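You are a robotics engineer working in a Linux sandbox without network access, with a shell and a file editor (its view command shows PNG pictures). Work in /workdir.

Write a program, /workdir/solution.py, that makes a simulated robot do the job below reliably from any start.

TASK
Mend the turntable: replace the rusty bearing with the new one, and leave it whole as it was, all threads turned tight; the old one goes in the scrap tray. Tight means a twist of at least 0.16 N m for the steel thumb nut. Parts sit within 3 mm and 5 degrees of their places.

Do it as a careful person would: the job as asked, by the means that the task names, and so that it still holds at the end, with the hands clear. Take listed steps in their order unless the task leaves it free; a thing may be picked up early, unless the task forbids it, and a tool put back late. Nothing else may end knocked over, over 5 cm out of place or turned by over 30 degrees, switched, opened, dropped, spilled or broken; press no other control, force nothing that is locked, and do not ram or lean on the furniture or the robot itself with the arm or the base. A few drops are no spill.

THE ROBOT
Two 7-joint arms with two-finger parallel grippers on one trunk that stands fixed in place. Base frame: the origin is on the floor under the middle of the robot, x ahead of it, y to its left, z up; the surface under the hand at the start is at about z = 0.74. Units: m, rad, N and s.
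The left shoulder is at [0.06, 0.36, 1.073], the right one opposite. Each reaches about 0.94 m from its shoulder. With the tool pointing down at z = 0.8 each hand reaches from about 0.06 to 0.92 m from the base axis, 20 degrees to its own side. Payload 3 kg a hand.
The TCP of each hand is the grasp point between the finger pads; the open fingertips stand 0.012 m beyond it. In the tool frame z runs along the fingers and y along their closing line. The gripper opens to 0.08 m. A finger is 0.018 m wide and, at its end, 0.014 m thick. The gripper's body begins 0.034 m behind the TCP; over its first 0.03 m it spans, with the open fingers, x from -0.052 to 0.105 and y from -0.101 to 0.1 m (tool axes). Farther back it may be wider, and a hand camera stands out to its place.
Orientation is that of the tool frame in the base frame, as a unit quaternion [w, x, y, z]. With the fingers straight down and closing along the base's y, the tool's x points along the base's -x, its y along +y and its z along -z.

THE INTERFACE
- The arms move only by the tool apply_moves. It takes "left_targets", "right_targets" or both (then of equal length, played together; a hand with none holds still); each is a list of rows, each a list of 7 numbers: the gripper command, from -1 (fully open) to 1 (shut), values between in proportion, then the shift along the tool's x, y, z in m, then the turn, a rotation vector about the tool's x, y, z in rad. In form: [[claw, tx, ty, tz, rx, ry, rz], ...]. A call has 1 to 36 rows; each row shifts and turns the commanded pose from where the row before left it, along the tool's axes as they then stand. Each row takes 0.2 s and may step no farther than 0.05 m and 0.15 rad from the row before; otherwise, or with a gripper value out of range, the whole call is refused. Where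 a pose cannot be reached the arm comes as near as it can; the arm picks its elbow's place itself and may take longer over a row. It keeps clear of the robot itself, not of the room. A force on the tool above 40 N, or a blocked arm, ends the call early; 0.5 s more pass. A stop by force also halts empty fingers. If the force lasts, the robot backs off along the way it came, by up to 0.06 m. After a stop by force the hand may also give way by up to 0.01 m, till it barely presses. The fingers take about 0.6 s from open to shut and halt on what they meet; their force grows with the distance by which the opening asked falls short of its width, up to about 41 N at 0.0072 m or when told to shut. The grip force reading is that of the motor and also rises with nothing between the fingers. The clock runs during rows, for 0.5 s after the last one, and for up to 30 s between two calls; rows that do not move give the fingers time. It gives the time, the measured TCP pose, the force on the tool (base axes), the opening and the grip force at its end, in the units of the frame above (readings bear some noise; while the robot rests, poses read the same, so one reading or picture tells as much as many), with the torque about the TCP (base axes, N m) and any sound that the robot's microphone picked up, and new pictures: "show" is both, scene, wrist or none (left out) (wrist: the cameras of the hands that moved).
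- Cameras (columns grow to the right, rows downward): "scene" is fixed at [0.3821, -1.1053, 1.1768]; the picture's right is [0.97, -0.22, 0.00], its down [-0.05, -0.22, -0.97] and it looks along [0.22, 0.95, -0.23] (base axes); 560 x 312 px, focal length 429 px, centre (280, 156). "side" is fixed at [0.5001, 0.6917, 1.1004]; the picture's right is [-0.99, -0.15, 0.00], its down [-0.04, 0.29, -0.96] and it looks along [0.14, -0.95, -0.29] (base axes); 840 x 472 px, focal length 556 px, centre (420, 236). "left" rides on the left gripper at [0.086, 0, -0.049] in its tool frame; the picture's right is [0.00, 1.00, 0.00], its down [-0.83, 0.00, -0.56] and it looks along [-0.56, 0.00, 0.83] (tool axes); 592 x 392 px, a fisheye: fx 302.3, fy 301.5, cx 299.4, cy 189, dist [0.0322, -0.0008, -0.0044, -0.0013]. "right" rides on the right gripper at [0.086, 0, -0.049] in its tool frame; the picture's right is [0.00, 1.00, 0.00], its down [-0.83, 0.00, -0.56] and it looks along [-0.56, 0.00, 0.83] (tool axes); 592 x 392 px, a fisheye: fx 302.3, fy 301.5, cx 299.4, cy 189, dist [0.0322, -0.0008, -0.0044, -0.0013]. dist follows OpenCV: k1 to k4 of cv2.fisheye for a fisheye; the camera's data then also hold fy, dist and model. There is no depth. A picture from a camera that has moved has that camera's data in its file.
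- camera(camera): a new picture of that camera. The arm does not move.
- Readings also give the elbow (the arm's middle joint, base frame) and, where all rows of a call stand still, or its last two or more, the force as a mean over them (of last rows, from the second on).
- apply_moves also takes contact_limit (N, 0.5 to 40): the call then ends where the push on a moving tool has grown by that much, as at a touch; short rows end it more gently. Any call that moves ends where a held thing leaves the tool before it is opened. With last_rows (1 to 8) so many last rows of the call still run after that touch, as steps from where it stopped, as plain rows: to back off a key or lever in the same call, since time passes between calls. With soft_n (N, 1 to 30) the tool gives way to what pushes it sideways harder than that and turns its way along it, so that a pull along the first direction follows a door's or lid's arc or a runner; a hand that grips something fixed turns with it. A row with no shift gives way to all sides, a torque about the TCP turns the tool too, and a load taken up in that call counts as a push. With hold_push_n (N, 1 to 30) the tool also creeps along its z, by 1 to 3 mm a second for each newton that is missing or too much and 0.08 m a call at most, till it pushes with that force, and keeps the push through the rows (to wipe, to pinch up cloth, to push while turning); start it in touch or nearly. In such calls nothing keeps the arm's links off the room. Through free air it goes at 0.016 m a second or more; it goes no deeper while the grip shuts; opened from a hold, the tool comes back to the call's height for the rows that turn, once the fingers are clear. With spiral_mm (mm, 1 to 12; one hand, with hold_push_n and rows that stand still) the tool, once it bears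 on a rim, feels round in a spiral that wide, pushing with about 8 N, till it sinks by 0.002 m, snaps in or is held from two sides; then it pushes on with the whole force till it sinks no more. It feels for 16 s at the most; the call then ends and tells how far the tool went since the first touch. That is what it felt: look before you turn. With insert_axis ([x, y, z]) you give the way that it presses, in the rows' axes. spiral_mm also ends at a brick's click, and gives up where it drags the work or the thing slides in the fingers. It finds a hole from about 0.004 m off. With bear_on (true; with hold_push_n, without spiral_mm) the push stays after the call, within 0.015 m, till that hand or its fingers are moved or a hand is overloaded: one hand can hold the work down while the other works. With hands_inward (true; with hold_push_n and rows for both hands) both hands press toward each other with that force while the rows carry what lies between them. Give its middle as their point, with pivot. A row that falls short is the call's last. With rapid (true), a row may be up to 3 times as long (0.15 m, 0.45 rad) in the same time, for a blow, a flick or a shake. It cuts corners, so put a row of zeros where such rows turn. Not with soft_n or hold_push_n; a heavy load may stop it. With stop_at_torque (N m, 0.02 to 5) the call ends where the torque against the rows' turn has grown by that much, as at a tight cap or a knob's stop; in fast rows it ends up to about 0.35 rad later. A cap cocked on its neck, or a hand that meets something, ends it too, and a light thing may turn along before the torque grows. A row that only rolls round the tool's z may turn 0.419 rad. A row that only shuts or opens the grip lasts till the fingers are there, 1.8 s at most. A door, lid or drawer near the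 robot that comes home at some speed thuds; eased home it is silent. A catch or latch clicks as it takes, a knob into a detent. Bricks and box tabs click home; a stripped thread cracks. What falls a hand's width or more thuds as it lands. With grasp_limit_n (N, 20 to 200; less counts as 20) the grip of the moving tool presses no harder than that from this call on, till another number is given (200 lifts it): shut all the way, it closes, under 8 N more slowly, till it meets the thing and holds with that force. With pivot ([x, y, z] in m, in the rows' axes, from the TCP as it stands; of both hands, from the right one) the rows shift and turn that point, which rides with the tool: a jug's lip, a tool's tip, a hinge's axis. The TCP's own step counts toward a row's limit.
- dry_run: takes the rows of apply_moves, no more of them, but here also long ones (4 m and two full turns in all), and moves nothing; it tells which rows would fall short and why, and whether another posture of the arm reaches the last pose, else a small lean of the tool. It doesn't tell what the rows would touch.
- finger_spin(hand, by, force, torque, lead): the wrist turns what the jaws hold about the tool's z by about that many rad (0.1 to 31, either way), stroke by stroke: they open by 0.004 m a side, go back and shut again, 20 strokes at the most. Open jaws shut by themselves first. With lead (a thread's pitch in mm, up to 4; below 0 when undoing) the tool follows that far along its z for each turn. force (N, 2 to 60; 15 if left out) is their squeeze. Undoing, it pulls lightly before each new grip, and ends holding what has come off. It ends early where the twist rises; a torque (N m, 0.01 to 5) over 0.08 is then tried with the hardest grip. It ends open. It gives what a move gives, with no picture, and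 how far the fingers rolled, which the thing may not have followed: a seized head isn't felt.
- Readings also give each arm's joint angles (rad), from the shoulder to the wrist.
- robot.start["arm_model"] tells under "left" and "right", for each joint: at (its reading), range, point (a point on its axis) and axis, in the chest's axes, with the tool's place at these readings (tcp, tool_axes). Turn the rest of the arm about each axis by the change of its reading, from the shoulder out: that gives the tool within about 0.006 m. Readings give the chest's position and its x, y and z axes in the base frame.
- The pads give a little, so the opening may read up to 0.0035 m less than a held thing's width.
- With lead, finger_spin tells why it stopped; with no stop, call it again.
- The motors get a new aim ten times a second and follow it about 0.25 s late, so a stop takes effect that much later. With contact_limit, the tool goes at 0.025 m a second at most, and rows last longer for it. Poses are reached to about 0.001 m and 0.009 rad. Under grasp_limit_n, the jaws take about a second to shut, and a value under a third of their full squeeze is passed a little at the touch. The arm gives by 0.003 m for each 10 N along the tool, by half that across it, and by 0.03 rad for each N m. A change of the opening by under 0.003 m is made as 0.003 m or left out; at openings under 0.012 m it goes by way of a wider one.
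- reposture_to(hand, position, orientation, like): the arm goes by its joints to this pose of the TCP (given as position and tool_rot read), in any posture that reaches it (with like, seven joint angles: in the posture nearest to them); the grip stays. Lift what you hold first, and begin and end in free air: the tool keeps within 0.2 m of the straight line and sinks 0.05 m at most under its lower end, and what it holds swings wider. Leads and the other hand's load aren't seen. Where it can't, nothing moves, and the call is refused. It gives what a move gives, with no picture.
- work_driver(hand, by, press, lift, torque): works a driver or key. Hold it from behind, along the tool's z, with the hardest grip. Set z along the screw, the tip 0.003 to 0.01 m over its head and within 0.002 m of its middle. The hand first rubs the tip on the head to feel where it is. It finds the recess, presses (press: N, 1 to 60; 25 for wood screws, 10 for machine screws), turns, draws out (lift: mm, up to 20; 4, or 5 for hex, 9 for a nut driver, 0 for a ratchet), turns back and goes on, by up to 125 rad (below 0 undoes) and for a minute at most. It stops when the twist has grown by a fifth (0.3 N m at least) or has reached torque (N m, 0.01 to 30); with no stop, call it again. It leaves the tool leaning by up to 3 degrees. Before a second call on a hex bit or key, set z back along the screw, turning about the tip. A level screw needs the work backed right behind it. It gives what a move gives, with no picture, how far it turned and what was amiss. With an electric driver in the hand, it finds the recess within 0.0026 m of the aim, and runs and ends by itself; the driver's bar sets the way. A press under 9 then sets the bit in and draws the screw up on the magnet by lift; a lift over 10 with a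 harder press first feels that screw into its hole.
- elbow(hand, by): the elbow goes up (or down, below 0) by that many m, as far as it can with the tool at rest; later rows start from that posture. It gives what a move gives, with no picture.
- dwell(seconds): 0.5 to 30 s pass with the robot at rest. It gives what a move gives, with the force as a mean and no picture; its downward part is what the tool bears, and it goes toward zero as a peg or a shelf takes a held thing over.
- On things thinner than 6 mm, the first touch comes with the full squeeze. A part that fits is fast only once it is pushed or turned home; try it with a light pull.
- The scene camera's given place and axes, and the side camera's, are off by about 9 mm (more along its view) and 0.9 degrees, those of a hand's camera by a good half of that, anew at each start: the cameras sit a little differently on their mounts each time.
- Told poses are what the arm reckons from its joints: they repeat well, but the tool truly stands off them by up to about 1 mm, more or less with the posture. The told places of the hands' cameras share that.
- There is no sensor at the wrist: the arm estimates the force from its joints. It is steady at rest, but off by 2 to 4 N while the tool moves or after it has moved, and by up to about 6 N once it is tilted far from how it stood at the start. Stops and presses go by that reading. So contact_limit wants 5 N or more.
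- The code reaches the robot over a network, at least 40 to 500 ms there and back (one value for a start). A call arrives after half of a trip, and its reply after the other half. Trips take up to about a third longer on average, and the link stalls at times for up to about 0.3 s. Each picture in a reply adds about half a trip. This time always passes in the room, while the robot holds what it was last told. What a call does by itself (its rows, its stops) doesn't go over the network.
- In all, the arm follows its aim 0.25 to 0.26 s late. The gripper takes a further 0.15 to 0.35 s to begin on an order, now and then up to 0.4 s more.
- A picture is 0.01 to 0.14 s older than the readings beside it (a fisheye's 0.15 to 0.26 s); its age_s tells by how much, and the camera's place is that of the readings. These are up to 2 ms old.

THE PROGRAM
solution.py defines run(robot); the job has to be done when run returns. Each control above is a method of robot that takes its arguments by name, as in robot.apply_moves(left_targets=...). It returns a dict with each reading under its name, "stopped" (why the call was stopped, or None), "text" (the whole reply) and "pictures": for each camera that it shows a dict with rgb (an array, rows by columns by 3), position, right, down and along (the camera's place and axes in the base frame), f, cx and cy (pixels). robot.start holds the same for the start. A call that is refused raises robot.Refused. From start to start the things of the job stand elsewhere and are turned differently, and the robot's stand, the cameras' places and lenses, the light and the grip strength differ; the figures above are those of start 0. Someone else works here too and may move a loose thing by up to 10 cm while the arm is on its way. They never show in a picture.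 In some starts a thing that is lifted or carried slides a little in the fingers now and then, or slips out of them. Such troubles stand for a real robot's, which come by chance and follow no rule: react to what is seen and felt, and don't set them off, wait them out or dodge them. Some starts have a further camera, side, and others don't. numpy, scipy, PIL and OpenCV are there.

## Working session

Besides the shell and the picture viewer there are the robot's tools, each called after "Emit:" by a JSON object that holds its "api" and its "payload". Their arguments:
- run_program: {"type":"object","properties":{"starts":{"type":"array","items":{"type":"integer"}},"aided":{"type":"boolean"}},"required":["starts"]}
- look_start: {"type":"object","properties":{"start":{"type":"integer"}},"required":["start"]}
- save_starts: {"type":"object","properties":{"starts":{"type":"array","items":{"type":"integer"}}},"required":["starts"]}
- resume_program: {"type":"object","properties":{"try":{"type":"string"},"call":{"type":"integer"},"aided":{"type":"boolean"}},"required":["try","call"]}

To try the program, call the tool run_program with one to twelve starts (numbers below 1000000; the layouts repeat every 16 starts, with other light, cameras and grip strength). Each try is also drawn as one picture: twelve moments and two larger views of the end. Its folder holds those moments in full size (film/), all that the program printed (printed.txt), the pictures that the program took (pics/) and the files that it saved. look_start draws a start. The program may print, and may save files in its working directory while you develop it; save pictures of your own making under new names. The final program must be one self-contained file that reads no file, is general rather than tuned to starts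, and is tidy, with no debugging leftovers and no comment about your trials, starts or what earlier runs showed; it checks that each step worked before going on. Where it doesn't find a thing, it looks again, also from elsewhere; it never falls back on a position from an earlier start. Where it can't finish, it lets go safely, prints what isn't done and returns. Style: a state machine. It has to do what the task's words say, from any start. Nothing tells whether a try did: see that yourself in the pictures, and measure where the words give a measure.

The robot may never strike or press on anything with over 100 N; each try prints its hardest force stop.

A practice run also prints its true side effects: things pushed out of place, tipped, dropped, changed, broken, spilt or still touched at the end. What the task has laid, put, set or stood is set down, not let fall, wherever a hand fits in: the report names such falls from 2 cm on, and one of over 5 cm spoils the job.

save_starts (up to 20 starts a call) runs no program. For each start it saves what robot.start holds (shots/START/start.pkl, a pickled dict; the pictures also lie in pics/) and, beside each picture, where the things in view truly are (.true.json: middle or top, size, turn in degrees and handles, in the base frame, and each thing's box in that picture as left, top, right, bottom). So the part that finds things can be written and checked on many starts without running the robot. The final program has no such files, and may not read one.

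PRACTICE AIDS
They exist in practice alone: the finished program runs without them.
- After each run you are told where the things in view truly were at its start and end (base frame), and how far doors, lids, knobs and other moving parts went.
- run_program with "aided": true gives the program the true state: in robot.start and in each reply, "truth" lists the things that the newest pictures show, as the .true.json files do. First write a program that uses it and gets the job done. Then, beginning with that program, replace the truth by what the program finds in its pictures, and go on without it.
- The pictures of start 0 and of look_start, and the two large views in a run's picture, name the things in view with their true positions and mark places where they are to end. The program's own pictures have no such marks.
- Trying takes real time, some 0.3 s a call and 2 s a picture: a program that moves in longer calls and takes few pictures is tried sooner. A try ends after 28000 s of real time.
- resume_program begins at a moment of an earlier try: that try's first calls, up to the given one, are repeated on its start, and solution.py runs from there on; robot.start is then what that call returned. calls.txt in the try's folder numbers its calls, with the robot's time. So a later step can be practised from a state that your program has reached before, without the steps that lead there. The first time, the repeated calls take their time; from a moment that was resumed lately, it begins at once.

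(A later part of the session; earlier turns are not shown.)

```bash
cd /workdir && wc -l src/*.py && ls runs | tail -30 && cat build.sh && cat dev/wrap.py && cat dev/e12.py
```

```text
   63 src/p1_head.py
  234 src/p2_view.py
  196 src/p3_parts.py
  274 src/p4_hand.py
  665 src/p5_job.py
 1432 total
020_start97
020_start99
021_start0
021_start1
021_start2
021_start3
021_start4
021_start5
021_start6
021_start7
021_start8
021_start9
022_start0
022_start1
022_start2
022_start3
022_start4
022_start5
023_start1
023_start10
023_start6
023_start7
023_start8
023_start9
024_start1
024_start11
024_start12
024_start13
024_start14
024_start7
#!/bin/bash
cd /workdir; cat src/p*.py > solution.py
if [ "$1" != final ]; then cat dev/wrap.py "$@" >> solution.py; fi
python3 -c "import ast;ast.parse(open('/workdir/solution.py').read())"


# ---- practice recorder (not part of the final program)
import pickle as _pk, traceback as _tb, sys as _sys
class _Rec:
    def __init__(s, robot):
        s._r=robot; s.start=robot.start; s.Refused=robot.Refused; s.log=[]; s.truth={}; s.tag=''; s.clock=0; s.job=None; s.lines=[]
        s._note('start',{},robot.start)
    def _note(s,name,k,r):
        for t in r.get('truth') or []: s.truth[t['name']]=t
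        e={a:b for a,b in r.items() if a!='pictures'}
        e['pictures']={c:{**{a:b for a,b in p.items() if a!='rgb'},'png':cv2.imencode('.png',p['rgb'][:,:,::-1])[1]} for c,p in (r.get('pictures') or {}).items()}
        f=_sys._getframe(2); names=[]
        while f is not None and f.f_code.co_name!='run': names.append(f.f_code.co_name); f=f.f_back
        tag='/'.join(n for n in names[::-1] if n not in('look','send','<lambda>'))
        j=s.job
        if j is not None:
            e['job']=dict(held=j.held and j.held.name,stack=[p.name for p in j.stack],base=j.base,trays=dict(j.trays),loose={p.name:tuple(v) for p,v in j.loose.items()},mount={h.name:h.mount for h in j.hands},point={h.name:h.point for h in j.hands})
        s.log.append((name,k,e,tag)); s.clock=r.get('clock',s.clock)
        ex=[x[:150] for x in r.get('text','').split('\n') if ('heard' in x or 'left the tool' in x or 'out of reach' in x or '40 N' in x or 'slid' in x or 'blocked' in x or 'spiral' in x)]
        if ex: _say('       #%d t=%.0f %s %s'%(len(s.log)-1,s.clock,tag,ex))
    def __getattr__(s,name):
        f=getattr(s._r,name)
        def call(**k):
            if len(s.log)>globals().get('MAXCALLS',900): raise RuntimeError('too many calls')
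            r=f(**k); s._note(name,k,r); return r
        return call
_print=print
def _say(*a):
    REC.lines.append(' '.join(map(str,a)))
def print(*a):
    t=' '.join(map(str,a))
    if not t.startswith(' '): t='#%d t=%.0f %s'%(len(REC.log)-1,REC.clock,t); _print(t[:170])
    _say(t)
def run(robot):
    global REC
    REC=_Rec(robot)
    try:
        REC.job=Job(REC)
        if 'PREPARE' in globals(): PREPARE(REC.job)
        REC.job.run()
    except Exception: print(_tb.format_exc()[-160:]); _say(_tb.format_exc())
    finally:
        _pk.dump(REC.log,open('log.pkl','wb')); open('notes.txt','w').write('\n'.join(REC.lines)+'\n')

def PREPARE(job):
    rng=np.random.default_rng(int(abs(job.hands[0].point.sum())*1e6)%100000+SEED)
    count=Counter(); plan={}
    def wrap(hand):
        plain=hand.play
        def play(rows,**options):
            moving=len(rows)>2 and np.abs(np.array(rows)[:,1:4]).sum()>0.03 and 'hold_push_n' not in options
            part=job.held
            if part is not None and moving and job.release_lean is None and count[part]<1 and count['all']<MAXDROPS and rng.random()<CHANCE.get(part.name,CHANCE['else']):
                k=rng.integers(2,len(rows)+1)
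                if (hand.point[2]<0.80 and 'park' in REC.log[-1][3]) or (part is NUT and 'contact_limit' in options): return plain(rows,**options)
                rows=[list(r) for r in rows[:k]]
                for r in rows[-3:]: r[0]=1-(part.diameter+0.004)/0.04
                plain(rows,**options); plain([[1-(part.diameter+0.004)/0.04,0,0,0,0,0,0]]); plain([[1,0,0,0,0,0,0]]); hand.resync()
                count[part]+=1; count['all']+=1
                raise Setback('induced drop of %s at %s'%(part.name,hand.point.round(3)))
            return plain(rows,**options)
        hand.play=play
    for hand in job.hands: wrap(hand)
    plain=job.sight_fallen
    def sight_fallen(part,point):
        r=plain(part,point); t=REC.truth[part.name]; print('        truly',t['centre'],t['tilt']); return r
    job.sight_fallen=sight_fallen
SEED=2; MAXDROPS=2; MAXCALLS=620; CHANCE={'steel thumb nut':0.9,'brass sleeve':0.1,'else':0.07}
```

```bash
cd /workdir && cat src/p1_head.py src/p2_view.py
```

```text
"""Mend the turntable: strip the spindle, scrap the rusty bearing, fit the new one and rebuild the stack.

Parts are handled with the tool leaning by 45 degrees, camera uppermost: the spindle then passes
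between palm and camera, and the camera looks straight down on whatever is between the fingers.
Only the nut is turned with the tool upright.
"""
from collections import Counter, namedtuple
from contextlib import suppress
from itertools import product

import cv2
import numpy as np
from scipy.optimize import least_squares
from scipy.spatial.transform import Rotation

UP = np.array([0.0, 0.0, 1.0])

# Sizes and heights of the things of the job, in m.
TABLE = 0.740
BASE_SIZE = np.array([0.120, 0.090])
BASE_TOP = TABLE + 0.030
SPINDLE_TOP = TABLE + 0.123
TRAY_WIDTH = 0.095
TRAY_FLOOR = TABLE + 0.004
TRAY_RIM = TABLE + 0.016
THREAD_PITCH = 0.00125
THREAD_TURNS = 6

# A part with a bevel is closed on top. The rings are radii on the upper face, each with its colour.
# A boss (diameter, height) is a narrower foot under the part.
Part = namedtuple("Part", "name diameter height bore bevel seat rings boss", defaults=[(0.0, 0.0)])
RUSTY = Part("rusty bearing", 0.032, 0.012, 0.011, 0.0, TABLE + 0.032, ((0.008, "brown"), (0.013, "brown")))
NEW = Part("new bearing", 0.032, 0.012, 0.011, 0.0, TABLE + 0.032, ((0.0105, "blue"), (0.0068, "pale")))
DISC = Part("black index disc", 0.048, 0.014, 0.011, 0.0, TABLE + 0.044, ((0.011, "black"), (0.020, "black")))
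SLEEVE = Part("brass sleeve", 0.022, 0.018, 0.011, 0.0, TABLE + 0.058, ((0.0083, "brass"),))
PLATTER = Part("white platter", 0.058, 0.012, 0.011, 0.0, TABLE + 0.076, ((0.017, "white"), (0.025, "white")))
COLLAR = Part("blue collar", 0.028, 0.011, 0.011, 0.0, TABLE + 0.088, ((0.008, "blue"), (0.012, "blue")))
NUT = Part("steel thumb nut", 0.029, 0.014, 0.009, 0.0, TABLE + 0.100, ((0.008, "pale"), (0.012, "pale")), (0.017, 0.005))
CAP = Part("red dust cap", 0.016, 0.016, 0.010, 0.003, TABLE + 0.115, ((0.0055, "red"),))
UPPER_PARTS = [DISC, SLEEVE, PLATTER, COLLAR, NUT, CAP]


def heading(angle):
    """Level unit vectors at the given angles."""
    return np.stack([np.cos(angle), np.sin(angle), np.zeros_like(angle, dtype=float)], axis=-1)


def at_height(point, z):
    return np.array([point[0], point[1], z])


def gap(a, b):
    """Distance between two points as seen from above."""
    return float(np.hypot(a[0] - b[0], a[1] - b[1]))


def ramp(value, low, high):
    """0 at low, 1 at high, linear in between."""
    return np.clip((value - low) / (high - low), 0.0, 1.0)


def box_corners(xs, ys, zs):
    return np.array([[x, y, z] for x in xs for y in ys for z in zs])


# ---------------------------------------------------------------------------------------------- pictures

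class View:
    """A picture of a hand's fisheye camera, with the geometry that maps the room into it."""

    def __init__(self, picture, tcp, tool_axes, opening, mount):
        self.told_origin = np.array(picture["position"])
        self.told_axes = np.array([picture["right"], picture["down"], picture["along"]]).T
        self.focal = np.array([picture["f"], picture["fy"]])
        self.middle = np.array([picture["cx"], picture["cy"]])
        self.distortion = np.r_[np.array(picture["dist"])[::-1], 1.0]
        self.remount(mount)
        rgb = picture["rgb"].astype(np.float32)
        dimmest = rgb.min(axis=2)
        white = np.median(rgb[dimmest >= np.percentile(dimmest, 65)], axis=0)
        self.rgb = cv2.GaussianBlur(rgb / np.maximum(white, 1), (0, 0), 0.7)
        self.visible = np.zeros(dimmest.shape, np.float32)
        self.visible[3:-3, 3:-3] = 1
        for side in (-1, 1):
            pad = box_corners((-0.010, 0.010), side * (opening / 2 + np.array([0.001, 0.016])), (-0.012, 0.013))
            shank = box_corners((-0.012, 0.012), side * (opening / 2 + np.array([0.006, 0.034])), (-0.036, -0.008))
            for corners in (pad, shank):
                self.cover(self.visible, tcp + corners @ tool_axes.T)

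    def remount(self, mount):
        """Correct the told place of the camera by a shift and a turn in its own axes."""
        self.origin = self.told_origin + self.told_axes @ mount[:3]
        self.axes = self.told_axes @ Rotation.from_rotvec(mount[3:]).as_matrix()

    def project(self, points):
        local = (points - self.origin) @ self.axes
        across = np.maximum(np.hypot(local[..., 0], local[..., 1]), 1e-9)
        angle = np.minimum(np.arctan2(across, local[..., 2]), 1.5)
        scale = angle * np.polyval(self.distortion, angle ** 2) / across
        return self.middle + self.focal * local[..., :2] * scale[..., None]

    def cover(self, mask, points):
        """Clear the part of a mask that a convex body with these corners hides."""
        hull = cv2.convexHull(np.round(self.project(points)).astype(np.int32))
        cv2.fillConvexPoly(mask, hull, 0)
        cv2.polylines(mask, [hull], True, 0, 5)

    @staticmethod
    def sample(image, pixels):
        """Values of an image at an array of pixel positions; 0 outside of it."""
        flat = pixels.reshape(-1, 2).astype(np.float32)
        grid = np.resize(flat, (len(flat) // 1024 + 1, 1024, 2))
        values = cv2.remap(image, grid, None, cv2.INTER_LINEAR).reshape(-1, *image.shape[2:])
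        return values[:len(flat)].reshape(pixels.shape[:-1] + image.shape[2:])

    def read(self, image, points):
        return self.sample(image, self.project(points))

    def likeness(self, colour):
        """How well each pixel fits a named colour, from 0 to 1."""
        light = self.rgb.max(axis=2)
        red, green, blue = np.moveaxis(self.rgb, 2, 0) / (light + 0.05)
        grey = ramp(np.ptp(self.rgb, axis=2) / (light + 0.05), 0.22, 0.13)
        tests = {
            "red": lambda: ramp(red - np.maximum(green, blue), 0.38, 0.50),
            "green": lambda: ramp(green - np.maximum(red, blue), 0.12, 0.25),
            "blue": lambda: ramp(blue - np.maximum(red, green), 0.15, 0.28),
            "brown": lambda: ramp(red - green, 0.05, 0.14) * ramp(red - green, 0.52, 0.42) * ramp(green - blue, -0.03, 0.02),
            "brass": lambda: ramp(green - blue, 0.25, 0.38) * ramp(red - green, 0.02, 0.10),
            "tan": lambda: ramp(green - blue, 0.08, 0.14) * ramp(red - green, 0.22, 0.16) * ramp(red - green, 0.0, 0.04),
            "slate": lambda: ramp(light, 0.82, 0.70) * ramp(blue - red, 0.42, 0.32) * ramp(np.maximum(red, green) - blue, 0.12, 0.05),
            "black": lambda: grey * ramp(light, 0.55, 0.42),
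            "pale": lambda: ramp(np.ptp(self.rgb, axis=2) / (light + 0.05), 0.45, 0.30) * ramp(light, 0.28, 0.40),
            "white": lambda: grey * ramp(light, 0.55, 0.70),
        }
        return (tests[colour]() * self.visible).astype(np.float32)

    def edges(self, points, along, outward, reach, visible, rising=False):
        """Look for the edge nearest to each point of an outline, up to reach pixels to either side.

        Returns the edges' pixels, their normals in the picture and their weights.
        With rising, only edges that get brighter outward count.
        """
        pixels = self.project(points)
        normals = (self.project(points + 1e-4 * along) - pixels)[:, ::-1] * [1, -1]
        normals /= np.linalg.norm(normals, axis=1)[:, None] + 1e-12
        normals[np.sum(normals * (self.project(points + 1e-4 * outward) - pixels), axis=1) < 0] *= -1
        steps = np.arange(-reach - 1, reach + 1.01, 0.5)
        lines = pixels[:, None] + steps[:, None] * normals[:, None]
        profile = self.sample(self.rgb, lines)
        slope = profile[:, 2:] - profile[:, :-2]
        strength = np.maximum(slope.mean(axis=2), 0) if rising else np.sqrt((slope ** 2).mean(axis=2))
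        best = 1 + np.argmax((strength * (1 - 0.5 * (steps[1:-1] / (reach + 1)) ** 2))[:, 1:-1], axis=1)
        before, peak, after = (strength[np.arange(len(best)), best + k] for k in (-1, 0, 1))
        offset = steps[best + 1] + np.clip(0.25 * (after - before) / (2 * peak - before - after + 1e-6), -0.5, 0.5)
        weights = ramp(peak, 0.01, 0.05) * (peak >= np.maximum(before, after)) * (self.sample(visible, lines).min(axis=1) > 0.9)
        return pixels + offset[:, None] * normals, normals, weights


def level_grid(centre, half, step, z):
    """A square grid of points on a level plane, indexed by x, then y."""
    span = np.arange(-round(half / step), round(half / step) + 1) * step
    x, y = np.meshgrid(centre[0] + span, centre[1] + span, indexing="ij")
    return np.stack([x, y, np.full_like(x, z)], axis=-1)


def peaks(score, grid, least, apart):
    """The points of a grid where a score is highest for so many cells around, the best first."""
    chosen = (score >= cv2.dilate(score, np.ones((2 * apart + 1,) * 2))) & (score > least)
    return grid[chosen][np.argsort(-score[chosen])]


def grain(image, visible, scale=1.0):
    """Cosine and sine of twice the direction in which an image changes, fading where it hardly does."""
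    first, second = np.gradient(image, axis=(0, 1))
    power = (first ** 2 + second ** 2).mean(axis=2) + (0.012 * scale) ** 2
    weight = cv2.erode(visible, np.ones((3, 3))) / power
    return np.dstack([(first ** 2 - second ** 2).mean(axis=2) * weight, (2 * first * second).mean(axis=2) * weight]).astype(np.float32)


def misfit(view, points, edges):
    """Weighted distances, in pixels, from outline points to the edges that were found for them."""
    pixels, normals, weights = edges
    return weights * np.sum((view.project(points) - pixels) * normals, axis=1)


def best_rectangle(fits, grid, size, margin, corner_marks=None, marks_at=None):
    """Pose (x, y, yaw) and score of the rectangle that best holds a patch in a map of fitting colour."""
    step = grid[1, 0, 0] - grid[0, 0, 0]
    offsets = level_grid((0, 0), np.hypot(*size) / 2 + 2 * margin, step, 0)
    best = (None, -np.inf)
    for yaw in np.arange(0, np.pi, np.pi / 36):
        local = np.abs(offsets @ heading(np.array([yaw, yaw + np.pi / 2])).T)
        beyond = (local - size / 2).max(axis=2)
        inside, around = beyond < 0, (beyond > margin / 2) & (beyond < 1.5 * margin)
        score = cv2.filter2D(fits, -1, (inside / inside.sum() - around / around.sum()).astype(np.float32))
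        if corner_marks is not None:
            near = np.linalg.norm(local - marks_at, axis=2) < 1.5 * step
            score += cv2.filter2D(corner_marks, -1, (near / near.sum()).astype(np.float32))
        index = np.unravel_index(score.argmax(), score.shape)
        if score[index] > best[1]:
            best = (np.r_[grid[index][:2], yaw], float(score[index]))
    return best


# ---------------------------------------------------------------------------------------------- the base

SCREWS = box_corners((-0.049, 0.049), (-0.0338, 0.0338), (BASE_TOP + 0.001,))


def placed(points, pose):
    """Points given in the base's own axes, with the base at the pose (x, y, yaw)."""
    return Rotation.from_rotvec(UP * pose[2]).apply(points) + at_height(pose, 0)


def spot_base(view, centre, half):
    """Rough pose and score of the base: a dark rectangle with a bright screw in each corner."""
    grid = level_grid(centre, half + 0.1, 0.002, BASE_TOP)
    slate = view.read(view.likeness("slate"), grid)
    light = view.read(view.rgb.mean(axis=2), grid)
    ring = (np.abs(np.linalg.norm(level_grid((0, 0), 0.008, 0.002, 0), axis=2) - 0.006) < 0.001).astype(np.uint8)
    surround = cv2.dilate(light, ring)
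    dots = ramp(light / (surround + 0.02), 1.03, 1.25) * (surround < 0.75)
    return best_rectangle(slate, grid, BASE_SIZE, 0.012, cv2.dilate(dots, np.ones((5, 5))), SCREWS[-1, :2])


def find_screw(view, point, visible):
    """Middle of the bright screw head near a point, or None where it is hidden."""
    offsets = level_grid((0, 0), 0.007, 0.00035, 0)
    radius = np.linalg.norm(offsets, axis=2)
    ring, disc = (radius > 0.005) & (radius < 0.0065), radius < 0.0046
    for _ in range(5):
        light = view.read(view.rgb, point + offsets).mean(axis=2)
        ground = np.median(light[ring]) + 0.02
        head = ramp(light / ground, 1.1, 1.5) * disc
        if head.sum() < 20:
            return None
        point = point + np.tensordot(head, offsets, 2) / head.sum()
    bare = ground < 0.7 and np.percentile(light[ring], 95) < 1.35 * ground
    return point if bare and view.read(visible, point + offsets[disc]).min() > 0.9 else None


class BaseSighting:
    """The screws and the upper edges of the base, as measured in one view around a supposed pose."""

    def __init__(self, view, pose, hiding=()):
        self.view = view
        visible = view.visible.copy()
        for body in hiding:
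            view.cover(visible, body)
        seen = [find_screw(view, screw, visible) for screw in placed(SCREWS, pose)]
        self.screws = SCREWS[[point is not None for point in seen]]
        self.screw_pixels = view.project(np.array([point for point in seen if point is not None]).reshape(-1, 3))
        outward = heading(np.repeat(np.arange(4) * np.pi / 2, 16))
        along = np.cross(UP, outward) * np.tile(np.linspace(-0.42, 0.42, 16), 4)[:, None]
        self.rim = (outward / 2 + along) * np.r_[BASE_SIZE + 0.0002, 0] + UP * BASE_TOP
        rim, outward = placed(self.rim, pose), placed(outward, (0, 0, pose[2]))
        pixels, normals, weights = view.edges(rim, np.cross(UP, outward), outward, 3, visible, rising=True)
        self.edges = pixels, normals, weights * (np.sum((rim - view.origin) * outward, axis=1) > 0.002)

    def errors(self, pose, edge_weight):
        """Misfits in pixels, were the base at this pose."""
        return np.r_[(self.view.project(placed(self.screws, pose)) - self.screw_pixels).ravel(),
                     edge_weight * misfit(self.view, placed(self.rim, pose), self.edges)]

    def support(self, pose):
        """Number of screws, plus that of whole sides' worth of edge points, that agree with this pose."""
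        errors = np.abs(self.errors(pose, 1.0))
        screws, edges = errors[:2 * len(self.screws)].reshape(-1, 2), errors[2 * len(self.screws):]
        return float(np.sum(screws.max(axis=1) < 2.5) + np.sum((edges < 1.5) & (self.edges[2] > 0.9)) / 16)


def fit_base(view, pose, hiding=()):
    """Refine the base's pose in a view; returns it with its support."""
    for edge_weight in (0.05, 0.4, 0.4):
        start, sighting = pose, BaseSighting(view, pose, hiding)
        pose = least_squares(lambda new: np.r_[sighting.errors(new, edge_weight), (new - start) * [50, 50, 5]],
                             start, loss="soft_l1", f_scale=0.3, x_scale=[1e-3, 1e-3, 1e-2]).x
    return pose, sighting.support(pose)


def fit_mount(views, poses):
    """The camera's true mounting and the base's pose that best explain several views of the base."""
    spread = np.array([0.005] * 3 + [0.010] * 3)

    def errors(unknowns):
        for view in views:
            view.remount(unknowns[:6])
        return np.concatenate([0.3 * unknowns[:6] / spread] + [each.errors(unknowns[6:], edge_weight) for each in sightings])

    unknowns = np.r_[np.zeros(6), poses[0]]
    for edge_weight in (0.05, 0.2, 0.4):
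        sightings = [BaseSighting(view, pose) for view, pose in zip(views, poses)]
        unknowns = least_squares(errors, unknowns, loss="soft_l1", f_scale=0.3, x_scale=np.r_[spread, 1e-3, 1e-3, 1e-2]).x
        poses = [unknowns[6:]] * len(views)
        errors(unknowns)
    return unknowns[:6], unknowns[6:], min(each.support(unknowns[6:]) for each in sightings)
```

```bash
cd /workdir && cat src/p3_parts.py
```

```text
# ---------------------------------------------------------------------------------------------- parts and trays

Pose = namedtuple("Pose", "centre axis")


def circle(axis, count):
    """Unit vectors all round an axis."""
    first = np.cross(axis, UP if abs(axis[2]) < 0.9 else heading(0.0))
    first /= np.linalg.norm(first)
    angles = np.arange(count)[:, None] * 2 * np.pi / count
    return np.cos(angles) * first + np.sin(angles) * np.cross(axis, first)


def cylinder(centre, diameter, height, axis=UP):
    """Points on both rims of a cylinder."""
    rim = centre + circle(axis, 24) * diameter / 2
    return np.vstack([rim - axis * height / 2, rim + axis * height / 2])


def stand(part, axis):
    """Height of a part's middle over its lowest point."""
    return (part.diameter * np.hypot(axis[0], axis[1]) + part.height * abs(axis[2])) / 2


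def silhouette(centre, axis, eye, diameter, height, bevel=0.0):
    """Points, tangents and outward directions of the silhouette of a cylinder, the rim's points first."""
    sight, radius, out = eye - centre, diameter / 2, circle(axis, 48)
    ends = np.where(out @ sight > radius, -1.0, 1.0) * np.copysign(1.0, sight @ axis)
    tip = np.abs(out @ sight) > abs(axis @ sight)
    inset, drop = (bevel * ((ends > 0) & corner)[:, None] for corner in (tip, ~tip))
    rim = centre + out * (radius - inset) + axis * (ends[:, None] * height / 2 - drop)
    pieces = [(rim, np.cross(axis, out), out + axis * (ends * tip)[:, None])]
    across = np.cross(axis, sight) / np.linalg.norm(sight)
    count = int(15 * np.linalg.norm(across) * (height - bevel) / diameter)
    levels = ((np.arange(count)[:, None] + 0.5) / max(count, 1)) * (height - bevel) - height / 2
    for side in (across, -across) if count else ():
        side = np.tile(side / np.linalg.norm(side), (count, 1))
        pieces.append((centre + side * radius + levels * axis, np.tile(axis, (count, 1)), side))
    return [np.vstack(each) for each in zip(*pieces)]


def part_outline(part, pose, eye):
    """The same for a whole part, with its boss and the near rim of its bore where they show."""
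    (centre, axis), (boss_diameter, boss_height) = pose, part.boss
    facing, out = (eye - centre) @ axis, circle(axis, 24)
    pieces = [silhouette(centre + axis * boss_height / 2, axis, eye, part.diameter, part.height - boss_height, part.bevel)]
    if boss_height:
        boss = silhouette(centre - axis * (part.height - boss_height) / 2, axis, eye, boss_diameter, boss_height)
        under = centre - axis * (part.height / 2 - boss_height)
        crossing = boss[0] + np.outer((under - boss[0]) @ axis / max(facing, 1e-6), eye - centre)
        shows = (facing < 0) | (np.linalg.norm(crossing - under, axis=1) > part.diameter / 2)
        pieces.append([each[shows] for each in boss])
    if facing < 0 or not part.bevel:
        pieces.append((centre + out * part.bore / 2 + axis * np.copysign(part.height / 2, facing), np.cross(axis, out), out))
    return [np.vstack(each) for each in zip(*pieces)]


def fit_part(views, part, pose, rise=1e-6, tilt=1e-6):
    """Refine a part's pose on its outline, and tell the share of it that agrees; height and axis may be off by rise and tilt."""
    spread, start = np.array([0.01, 0.01, rise, tilt, tilt, tilt]), pose.centre

    def errors(step):
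        turn = Rotation.from_rotvec(step[3:]).as_matrix()
        moved = [pose.centre + step[:3] + (points - pose.centre) @ turn.T for points, _, _ in outlines]
        return np.concatenate([*map(misfit, views, moved, edges), (step + np.r_[pose.centre - start, 0, 0, 0]) / spread])

    for reach in (4, 2, 2):
        outlines = [part_outline(part, pose, view.origin) for view in views]
        edges = [view.edges(*outline, reach, view.visible) for view, outline in zip(views, outlines)]
        result = least_squares(errors, np.zeros(6), bounds=(-2 * spread, 2 * spread), loss="cauchy", f_scale=reach / 3, x_scale=spread / 10)
        pose = Pose(pose.centre + result.x[:3], Rotation.from_rotvec(result.x[3:]).apply(pose.axis))
    weights = np.concatenate([each[2] for each in edges])
    in_sight = sum(np.sum(view.read(view.visible, outline[0]) > 0.9) for view, outline in zip(views, outlines))
    return pose, float(weights @ (np.abs(result.fun[:-6]) < 1.3 * weights) / max(in_sight, 16))


def face_colours(view, part, top, visible):
    """How well the rings round the middle of a level face have the part's colours, from 0 to 1."""
    rings = [(top + circle(UP, 36) * radius, view.likeness(colour) * visible) for radius, colour in part.rings]
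    return min(view.read(fits, ring).sum() / max(view.read(visible, ring).sum(), 8) for ring, fits in rings)


def resemblance(view, part, centre):
    """How much a place looks like the part lying flat: by its colours, its dark bore and its contrast with the ground."""
    top, out = centre + UP * part.height / 2, circle(UP, 36)
    face, *ground = (top + out * (part.diameter / 2 + beyond) for beyond in (-0.003, 0.002, 0.007))
    seen = view.read(view.visible, face) * view.read(view.visible, ground[1])
    contrast = ramp(np.abs(view.read(view.rgb, face) - view.read(view.rgb, np.array(ground))).max(axis=(0, 2)), 0.03, 0.08)
    score = face_colours(view, part, top, view.visible) * (contrast @ seen) / max(seen.sum(), 24)
    middle, rest = (np.median(view.read(view.rgb, points).max(axis=1)) for points in (top + out * part.bore / 5, face))
    return float(score * (ramp(middle / rest, 0.6, 0.8) if part.bevel else ramp(middle, 0.62, 0.48)))


def spot_part(view, part, centre, half, floor):
    """The likeliest places of a part that lies flat at this height, by its rims and its colour."""
    pixel = np.linalg.norm(view.origin - at_height(centre, floor)) / view.focal[0]
    step = max(pixel, 0.0005)
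    grid = level_grid(centre, half + part.diameter / 2, step, floor + part.height)
    straight, slanted = np.moveaxis(grain(view.read(view.rgb, grid), view.read(view.visible, grid), step / pixel), 2, 0)
    offsets = level_grid((0, 0), part.diameter / 2 + 2 * step, step, 0)
    radius, twice = np.linalg.norm(offsets, axis=2), 2 * np.arctan2(offsets[..., 1], offsets[..., 0])

    def mean(field, kernel, factor=1.0):
        return cv2.filter2D(field.astype(np.float32), -1, (factor * kernel / kernel.sum()).astype(np.float32))

    rims = [np.exp(-((radius - size / 2) / step) ** 2) for size in (part.diameter, part.bore)[:1 if part.bevel else 2]]
    score = np.mean([mean(straight, rim, np.cos(twice)) + mean(slanted, rim, np.sin(twice)) for rim in rims], axis=0)
    size, colour = part.rings[0]
    score *= ramp(mean(view.read(view.likeness(colour), grid), np.exp(-((radius - size) / step) ** 2)), 0.1, 0.5)
    score *= np.abs(grid[..., :2] - centre[:2]).max(axis=2) <= half
    return peaks(score, grid, 0.15, 3)[:4] - UP * part.height / 2


def find_part(view, part, centre, half, floor):
    """All that looks like this part lying flat near a place, as (pose, score), the best first."""
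    fits = [fit_part([view], part, Pose(place, UP)) for place in spot_part(view, part, centre, half, floor)]
    enough = (0.5, 0.75) if part.bevel else (0.1, 0.3)
    return sorted([(pose, resemblance(view, part, pose.centre) * ramp(share, *enough)) for pose, share in fits], key=lambda fit: -fit[1])


def traces(view, part, centre, half):
    """Places, the best first, where a patch of a part's colour shows, or for a pale part a hole; however it lies."""
    grid = level_grid(centre, half, 0.001, TABLE + 0.015)
    colour = part.rings[0][1]
    fits, size = view.read(view.likeness(colour), grid), 1000 * part.diameter / 4
    score = cv2.GaussianBlur(fits, (0, 0), size) - cv2.GaussianBlur(fits, (0, 0), 3 * size)
    if colour in ("pale", "white"):
        light = view.read(view.rgb.max(axis=2), grid)
        closed = cv2.morphologyEx(light, cv2.MORPH_CLOSE, np.ones((17, 17)))
        score = cv2.GaussianBlur(1 - light / (closed + 0.01), (0, 0), 2.5) * ramp(cv2.GaussianBlur(fits, (0, 0), 7), 0.4, 0.7)
    return peaks(score * view.read(view.visible, grid), grid, 0.2, 12)


def looks_like_top(view, part, end, axis):
    """Above 0 where an end of a part shows no boss and, if its top is closed, no hole either."""
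    if part.bevel:
        middle, rim = (np.median(view.read(view.rgb, end + circle(axis, 12) * radius).max(axis=1))
                       for radius in (part.bore / 6, (part.bore + part.diameter) / 4))
        return middle / (rim + 0.01) - 0.75
    radii = part.boss[0] / 2 + np.linspace(-0.002, 0.003, 7)
    light = view.read(view.rgb, end + circle(axis, 24) * radii[:, None, None]).mean(axis=2)
    roughness = np.percentile(np.abs(np.diff(light, 2, axis=0)).max(axis=0), 80) / (np.median(light) + 0.01)
    return 0.037 - min(roughness, 0.07)


def right_way_round(views, part, pose):
    """The pose with the axis pointing to the part's top; where both ends are alike, to the higher one."""
    centre, axis = pose
    vote = axis[2]
    if part.bevel or part.boss[1]:
        facings = [(view.origin - centre) @ axis for view in views]
        vote = sum(facing * looks_like_top(view, part, centre + axis * np.copysign(part.height / 2, facing), axis)
                   for view, facing in zip(views, facings))
    return Pose(centre, axis * np.copysign(1, vote))


def find_fallen(views, part, trace, highest):
    """Pose and score of a part that lies in any way, up to so high, near the line of sight to a trace in the first view."""
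    colours = [np.max([view.likeness(colour) for _, colour in part.rings], axis=0) for view in views]
    grains = [cv2.GaussianBlur(grain(view.rgb, view.visible), (0, 0), 1.0) for view in views]
    maps = [np.dstack([each, colour, view.visible]) for each, colour, view in zip(grains, colours, views)]

    def scores(pose, shifts):
        total = 0
        for view, image in zip(views, maps):
            points, along, _ = part_outline(part, pose, view.origin)
            step = view.project(points + 1e-4 * along) - view.project(points)
            twice, length = 2 * np.arctan2(step[:, 1], step[:, 0]), np.linalg.norm(step, axis=1)
            offsets = (view.project(pose.centre + shifts) - view.project(pose.centre))[:, None]
            rim = view.sample(image, view.project(points) + offsets)
            body = view.sample(image, view.project(pose.centre + 0.75 * (points[:48:2] - pose.centre)) + offsets)
            lined_up = rim[..., 0] @ (length * np.cos(twice)) - rim[..., 1] @ (length * np.sin(twice))
            total += lined_up / np.maximum(rim[..., 3] @ length, 0.7 * length.sum()) * ramp(body[..., 2].sum(axis=1) / (body[..., 3].sum(axis=1) + 1), 0.2, 0.7)
        return total / len(views)

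    tilts = np.radians(np.arange(0, 181 if part.bevel else 91, 22.5))
    axes = [UP * np.cos(tilt) + out * np.sin(tilt) for tilt in tilts for out in circle(UP, max(1, round(16 * np.sin(tilt))))]
    shifts = level_grid((0, 0), 0.004 + part.diameter / 6, 0.0015, 0).reshape(-1, 3)
    guesses = []
    for axis, floor in product(axes, np.arange(TABLE, highest + 0.004, 0.008)):
        rise = floor + stand(part, axis) - trace[2]
        pose = Pose(trace + (views[0].origin - trace) * rise / (views[0].origin[2] - trace[2]), axis)
        rated = scores(pose, shifts)
        guesses.append((rated.max(), Pose(pose.centre + shifts[rated.argmax()], axis)))
    poses = [fit_part(views, part, pose, 0.01, 0.3)[0] for _, pose in sorted(guesses, key=lambda guess: -guess[0])[:12]]
    pose, score = max([(pose, float(scores(pose, np.zeros((1, 3)))[0])) for pose in poses], key=lambda fit: fit[1])
    return fit_part(views, part, right_way_round(views, part, pose), 0.01, 0.3)[0], score


def find_tray(view, colour, centre, half):
    """Pose (x, y, yaw) of the tray of this colour, or None."""
    grid = level_grid(centre, half + TRAY_WIDTH, 0.002, TRAY_RIM - 0.002)
    pose, score = best_rectangle(view.read(view.likeness(colour), grid), grid, np.full(2, TRAY_WIDTH), 0.006)
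    return pose if score > 0.55 else None
```

```bash
cd /workdir && cat src/p4_hand.py
```

```text
# ---------------------------------------------------------------------------------------------- the hands

LEAN = np.radians(45)
GRIP_HEIGHT = 0.019                 # of the leaning TCP over a part's foot: the fingers' corners just clear the ground
HOVER = SPINDLE_TOP + 0.029         # TCP height at which a held part passes over the spindle
LOOKOUT = TABLE + 0.340
LOOKOUT_PLACES = [(0.64, 0.04), (0.55, 0.20), (0.55, -0.15), (0.74, 0.10), (0.45, 0.0)]
EASY_REACH = 0.52                   # distance from the shoulder that suits the arm best
FULL_GRIP = 200
# Headings of the leaning tool against the line from the shoulder, best first. The mirrored ones lie most of a turn away.
WORK_ANGLES = np.array([1.05, 0.8, 1.3, 0.55, 1.55, 1.8])
ALL_ANGLES = np.r_[WORK_ANGLES, 2 * np.pi - WORK_ANGLES]
# Points on the lower half of a unit ball.
BOWL = np.vstack([circle(UP, 1 + round(24 * np.sin(tilt))) * np.sin(tilt) - UP * np.cos(tilt) for tilt in np.linspace(0, np.pi / 2, 7)])


class Setback(Exception):
    """A step has not worked."""


def tool_axes(yaw, lean):
    """The tool leaning toward the heading yaw, camera uppermost, with its closing line level."""
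    return Rotation.from_euler("ZY", [yaw, -lean]).as_matrix() @ np.diag([1.0, -1.0, -1.0])


class Hand:
    """One arm. Rows continue from the commanded pose, so that is tracked and checked against the readings."""

    def __init__(self, robot, name):
        self.robot, self.name = robot, name
        self.side = 1 if name == "left" else -1
        self.shoulder = np.array(robot.start["chest position"]) + [0.06, 0.36 * self.side, 0.0]
        self.reply = robot.start
        self.mount, self.calibrated = np.zeros(6), False
        self.claw, self.open_width, self.held_width = -1.0, 0.08, 0.0
        self.heard, self.strained = "", False
        self.resync()

    def reading(self, name):
        return np.array(self.reply[f"{self.name}_{name}"])

    def measured_axes(self):
        return Rotation.from_quat(np.roll(self.reading("tool_rot"), -1)).as_matrix()

    def resync(self):
        """Take the measured pose as the commanded one; the last joint tells which full turn the yaw is in."""
        self.point, self.axes = self.reading("position"), self.measured_axes()
        rough = self.yaw_at(self.point, self.reading("joint angles")[6] + np.pi)
        self.yaw = rough + (np.arctan2(self.axes[0, 1], -self.axes[1, 1]) - rough + np.pi) % (2 * np.pi) - np.pi
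        self.lean = np.arctan2(self.axes[:, 2] @ heading(self.yaw), -self.axes[2, 2])

    def yaw_at(self, point, angle):
        return np.arctan2(point[1] - self.shoulder[1], point[0] - self.shoulder[0]) + self.side * angle

    def angle(self):
        return self.side * (self.yaw - self.yaw_at(self.point, 0.0))

    def wrist(self, point, axes):
        """The wrist's middle in a pose: behind the gripper, and set off from its axis toward the shoulder."""
        inward = np.cross(np.cross(axes[:, 2], self.shoulder - point), axes[:, 2])
        return point - 0.21 * axes[:, 2] + 0.088 * inward / np.linalg.norm(inward)

    def slack(self, point, axes):
        """How far a pose is from stretching the arm straight, and from folding it up."""
        return min(0.719 - np.linalg.norm(self.wrist(point, axes) - self.shoulder),
                   np.linalg.norm(point - 0.21 * axes[:, 2] - self.shoulder) - 0.285)

    def body(self, point, axes, opening):
        """Points all over the gripper and its camera in a pose, and over the underside of the wrist."""
        groups = [box_corners((-0.009, 0, 0.009), side * (opening / 2 + np.linspace(0, thick, 3)), (z,))
                  for side in (-1, 1) for z, thick in ((0.013, 0.013), (0.0, 0.015), (-0.012, 0.022), (-0.024, 0.030))]
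        groups += [box_corners((-x, x), np.linspace(-0.1, 0.1, 17), (z,)) for x, z in ((0.018, -0.034), (0.028, -0.055), (0.032, -0.085))]
        groups.append(box_corners((-0.040, -0.052), (-0.018, 0, 0.018), np.linspace(-0.088, -0.048, 5)))
        groups.append(box_corners((0.06, 0.085, 0.105), (-0.02, 0, 0.02), (-0.065, -0.04)))
        links = [point - back * axes[:, 2] + 0.055 * BOWL for back in (0.13, 0.17, 0.21)]
        return np.vstack([point + np.vstack(groups) @ axes.T, *links, self.wrist(point, axes) + 0.065 * BOWL])

    def drawn_in(self, point, axes, spare=0.004):
        """The point, moved toward or away from the shoulder as far as the arm needs."""
        while self.slack(point, axes) < spare and abs(gap(point, self.shoulder) - EASY_REACH) > 0.002:
            point = point + np.copysign(0.002, EASY_REACH - gap(point, self.shoulder)) * heading(self.yaw_at(point, 0.0))
        return point

    def work_yaws(self, point, spare=0.015, angles=WORK_ANGLES, lean=LEAN):
        """The headings, best first, with which the leaning tool can come down on a point."""
        yaws = [self.yaw_at(point, angle) for angle in angles]
        return [yaw for yaw in yaws if min(self.slack(at_height(point, z), tool_axes(yaw, lean)) for z in (point[2], HOVER)) > spare]

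    def play(self, rows, **options):
        """Play rows, keeping what was heard meanwhile; returns why they were stopped, if they were."""
        self.reply = self.robot.apply_moves(**{f"{self.name}_targets": rows}, **options)
        self.heard += " ".join(line for line in self.reply["text"].splitlines() if line.startswith("heard"))
        stopped = self.reply["stopped"] or ""
        if "left the tool" in stopped:
            self.resync()
            raise Setback("the held part slipped out of the fingers")
        return stopped

    def send(self, rows, **options):
        """Play rows that end at the commanded pose; returns False where a touch ended them."""
        stopped = self.play(rows, **options)
        if "row's line" in stopped:
            return False
        error = self.reading("position") - self.point
        turned = Rotation.from_matrix(self.axes.T @ self.measured_axes()).magnitude()
        astray = np.linalg.norm(error) > 0.012 or turned > 0.04
        if stopped or astray or "out of reach" in self.reply["text"]:
            self.resync()
        elif not options:
            self.point = self.point + 0.6 * error
        if stopped or astray:
            self.strained = not stopped
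            raise Setback(f"the {self.name} hand did not get where it was sent ({stopped[:80] or 'out of reach'})")
        return True

    def move(self, point, yaw=None, lean=None, step=0.03, rest=0, **options):
        """Go to a pose, then stand still for so many rows; returns False where a touch ended the move."""
        start, old = self.point, np.array([self.yaw, self.lean])
        new = np.array([self.yaw if yaw is None else yaw, self.lean if lean is None else lean])
        distance, turn = np.linalg.norm(point - start), np.linalg.norm(new - old)
        rolling = old[1] == new[1] == 0 and distance < 0.003
        count = int(np.ceil(max(1, distance / step, turn / (0.41 if rolling else 0.135))))
        shares = list(np.arange(1, count + 1) / count) + [1.0] * rest
        for first in range(0, len(shares), 36):
            rows = []
            for share in shares[first:first + 36]:
                self.yaw, self.lean = new if share == 1 else old + share * (new - old)
                place, axes = start + share * (point - start), tool_axes(self.yaw, self.lean)
                if share < 1 and place[2] > HOVER - 0.001 and not rolling:
                    place = self.drawn_in(place, axes, min(0.004, self.slack(point, tool_axes(*new))))
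                turning = Rotation.from_matrix(self.axes.T @ axes).as_rotvec()
                rows.append([self.claw, *map(float, (place - self.point) @ self.axes), *map(float, turning)])
                self.point, self.axes = place, axes
            if not self.send(rows, **options):
                line = (point - start) / max(distance, 1e-9)
                self.point = start + line * np.clip((self.reading("position") - start) @ line, 0, distance)
                return False
        return True

    def lift_to(self, z, **options):
        return self.move(at_height(self.point, z), **options)

    def feel_to(self, z, limit):
        """Go slowly up or down to a height; returns False where a touch of limit newtons came first."""
        return self.lift_to(z, step=0.005, contact_limit=limit)

    def ease_to(self, z, limit=8):
        """The same where no touch is expected: since the force reading wanders, a first stop is checked by a second try."""
        if self.feel_to(z, limit):
            return True
        self.lift_to(self.point[2] - np.copysign(0.003, z - self.point[2]))
        return self.feel_to(z, limit)

    def travel(self, point, yaw, lean=LEAN, rest=1):
        """Rise over all that stands on the table and go to a pose up there, or as near to it as the arm reaches."""
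        if self.point[2] < HOVER - 0.001:
            self.lift_to(HOVER)
        angle = self.side * (yaw - self.yaw_at(point, 0.0))
        if (self.lean > 0 or lean > 0) and (angle > np.pi) != (self.angle() > np.pi):
            gate = self.drawn_in(at_height(self.point, max(self.point[2], HOVER + 0.03)), tool_axes(0.0, 0.0), 0.02)
            for each in (self.angle(), angle):
                self.move(gate, self.yaw_at(gate, np.clip(each, 1.3, 2 * np.pi - 1.3)), 0.0)
        self.move(self.drawn_in(point, tool_axes(yaw, lean), 0.001), yaw, lean, rest=rest)

    def set_opening(self, width):
        """Set the opening that the next rows ask for."""
        self.claw = float(np.clip(1 - width / 0.04, -1, 1))
        self.open_width = width or self.open_width

    def grip(self, width, **options):
        self.set_opening(width)
        self.send([[self.claw, 0, 0, 0, 0, 0, 0]], **options)

    def shut_on(self, width, force=FULL_GRIP):
        """Shut the fingers; returns whether they hold something of this width."""
        self.held_width = width
        self.grip(0, grasp_limit_n=force)
        return self.holds()

    def holds(self):
        return abs(self.reading("opening") - self.held_width + 0.001) < 0.003 and self.reading("grasp_force") > 8

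    def push_down(self, force, **options):
        """Push straight down for a while."""
        self.play([[self.claw, 0, 0, 0, 0, 0, 0]] * 6, hold_push_n=force, insert_axis=list(map(float, -UP @ self.axes)), **options)
        self.resync()

    def turn_to_stop(self, angle, torque):
        """Turn slowly about the vertical; returns whether the twist grew by that much on the way."""
        count = min(36, int(np.ceil(abs(angle) / 0.06)))
        stopped = self.play([[self.claw, 0, 0, 0, *map(float, UP @ self.axes * angle / count)]] * count, stop_at_torque=torque)
        self.resync()
        return bool(stopped)

    def look(self):
        picture = self.robot.camera(camera=self.name)["pictures"][self.name]
        return View(picture, self.reading("position"), self.measured_axes(), self.reading("opening"), self.mount)

    def look_down_on(self, point, z, back=0.035, aside=0.0):
        """A view of a place, with the TCP at the height z, so far short of it and so far to its left."""
        poses = [(at_height(point, z) - back * heading(yaw) + aside * heading(yaw + np.pi / 2), yaw) for yaw in self.yaw_at(point, WORK_ANGLES)]
        self.travel(*max(poses, key=lambda pose: min(self.slack(pose[0], tool_axes(pose[1], LEAN)), 0.015)), rest=2)
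        return self.look()

    def untangle(self):
        """Go back, high above the table, to the posture in which the arm began."""
        self.reply = self.robot.elbow(hand=self.name, by=0.3)
        with suppress(Setback):
            self.move(self.drawn_in(at_height(self.point, LOOKOUT), self.axes, 0.02))
        position, orientation, like = (list(self.robot.start[f"{self.name}_{name}"]) for name in ("position", "tool_rot", "joint angles"))
        self.reply = self.robot.reposture_to(hand=self.name, position=position, orientation=orientation, like=like)
        self.strained = False
        self.resync()

    def withdraw(self):
        """Go up and out to this hand's own side."""
        point = np.array([0.40, 0.52 * self.side, TABLE + 0.38])
        if gap(point, self.point) > 0.01:
            self.travel(point, self.yaw_at(point, np.clip(self.angle(), 1.05, 2 * np.pi - 1.3)), self.lean, rest=0)


# ---------------------------------------------------------------------------------------------- room to work

Block = namedtuple("Block", "pose size radius top hollow")
CLUTTER_TOP = TABLE + 0.08


def block_distance(block, points):
    """Distance of points from a block's side as seen from above; below 0 within it."""
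    local = np.abs((points - at_height(block.pose, 0)) @ heading(block.pose[2] + np.array([0, np.pi / 2])).T) - block.size / 2
    return np.linalg.norm(np.maximum(local, 0), axis=-1) + np.minimum(local.max(axis=-1), 0) - block.radius


class Floor:
    """Maps of how far within the mat, within the bare table, and from all unknown things each place is."""

    STEP = 0.004

    def __init__(self, views, base, known):
        self.grid = level_grid(base, 0.44, self.STEP, TABLE)
        white = np.any([block_distance(block, self.grid) < 0.012 for block in known], axis=0)
        tan = np.zeros_like(white)
        for view in views:
            steep = np.linalg.norm((self.grid - view.origin)[..., :2], axis=2) < 1.3 * (view.origin[2] - TABLE)
            white |= steep & (view.read(view.likeness("white"), self.grid) > 0.5)
            tan |= steep & (view.read(view.likeness("tan"), self.grid) > 0.5)
        mat = self.middle_patch(white, cv2.MORPH_OPEN)
        bare = self.middle_patch(mat | tan, cv2.MORPH_CLOSE)
        table_edge, mat_edge = (np.argmax(mask.sum(axis=1) > 25) for mask in (bare, mat))
        bare[table_edge:mat_edge] = True
        self.on_mat, self.on_table = self.depth(mat), self.depth(bare)
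        bare[:table_edge] = True
        self.off_clutter = self.depth(bare)

    @staticmethod
    def middle_patch(mask, cleaning):
        labels = cv2.connectedComponents(cv2.morphologyEx(mask.astype(np.uint8), cleaning, np.ones((3, 3))))[1]
        return labels == labels[len(labels) // 2, len(labels) // 2]

    def depth(self, mask):
        return cv2.distanceTransform(np.pad(mask.astype(np.uint8), 1), cv2.DIST_L2, 5)[1:-1, 1:-1] * self.STEP

    def at(self, layer, points):
        return View.sample(layer, (points[..., 1::-1] - self.grid[0, 0, 1::-1]) / self.STEP)

    def clearance(self, points, blocks):
        """The least distance of points from the known things, and from all else that stands on the table."""
        least = np.maximum(self.at(self.off_clutter, points) - self.STEP, points[:, 2] - CLUTTER_TOP).min()
        for block in blocks:
            aside = block_distance(block, points)
            least = min(least, np.maximum(np.abs(aside) - 0.002 if block.hollow else aside, points[:, 2] - block.top).min())
        return least
```

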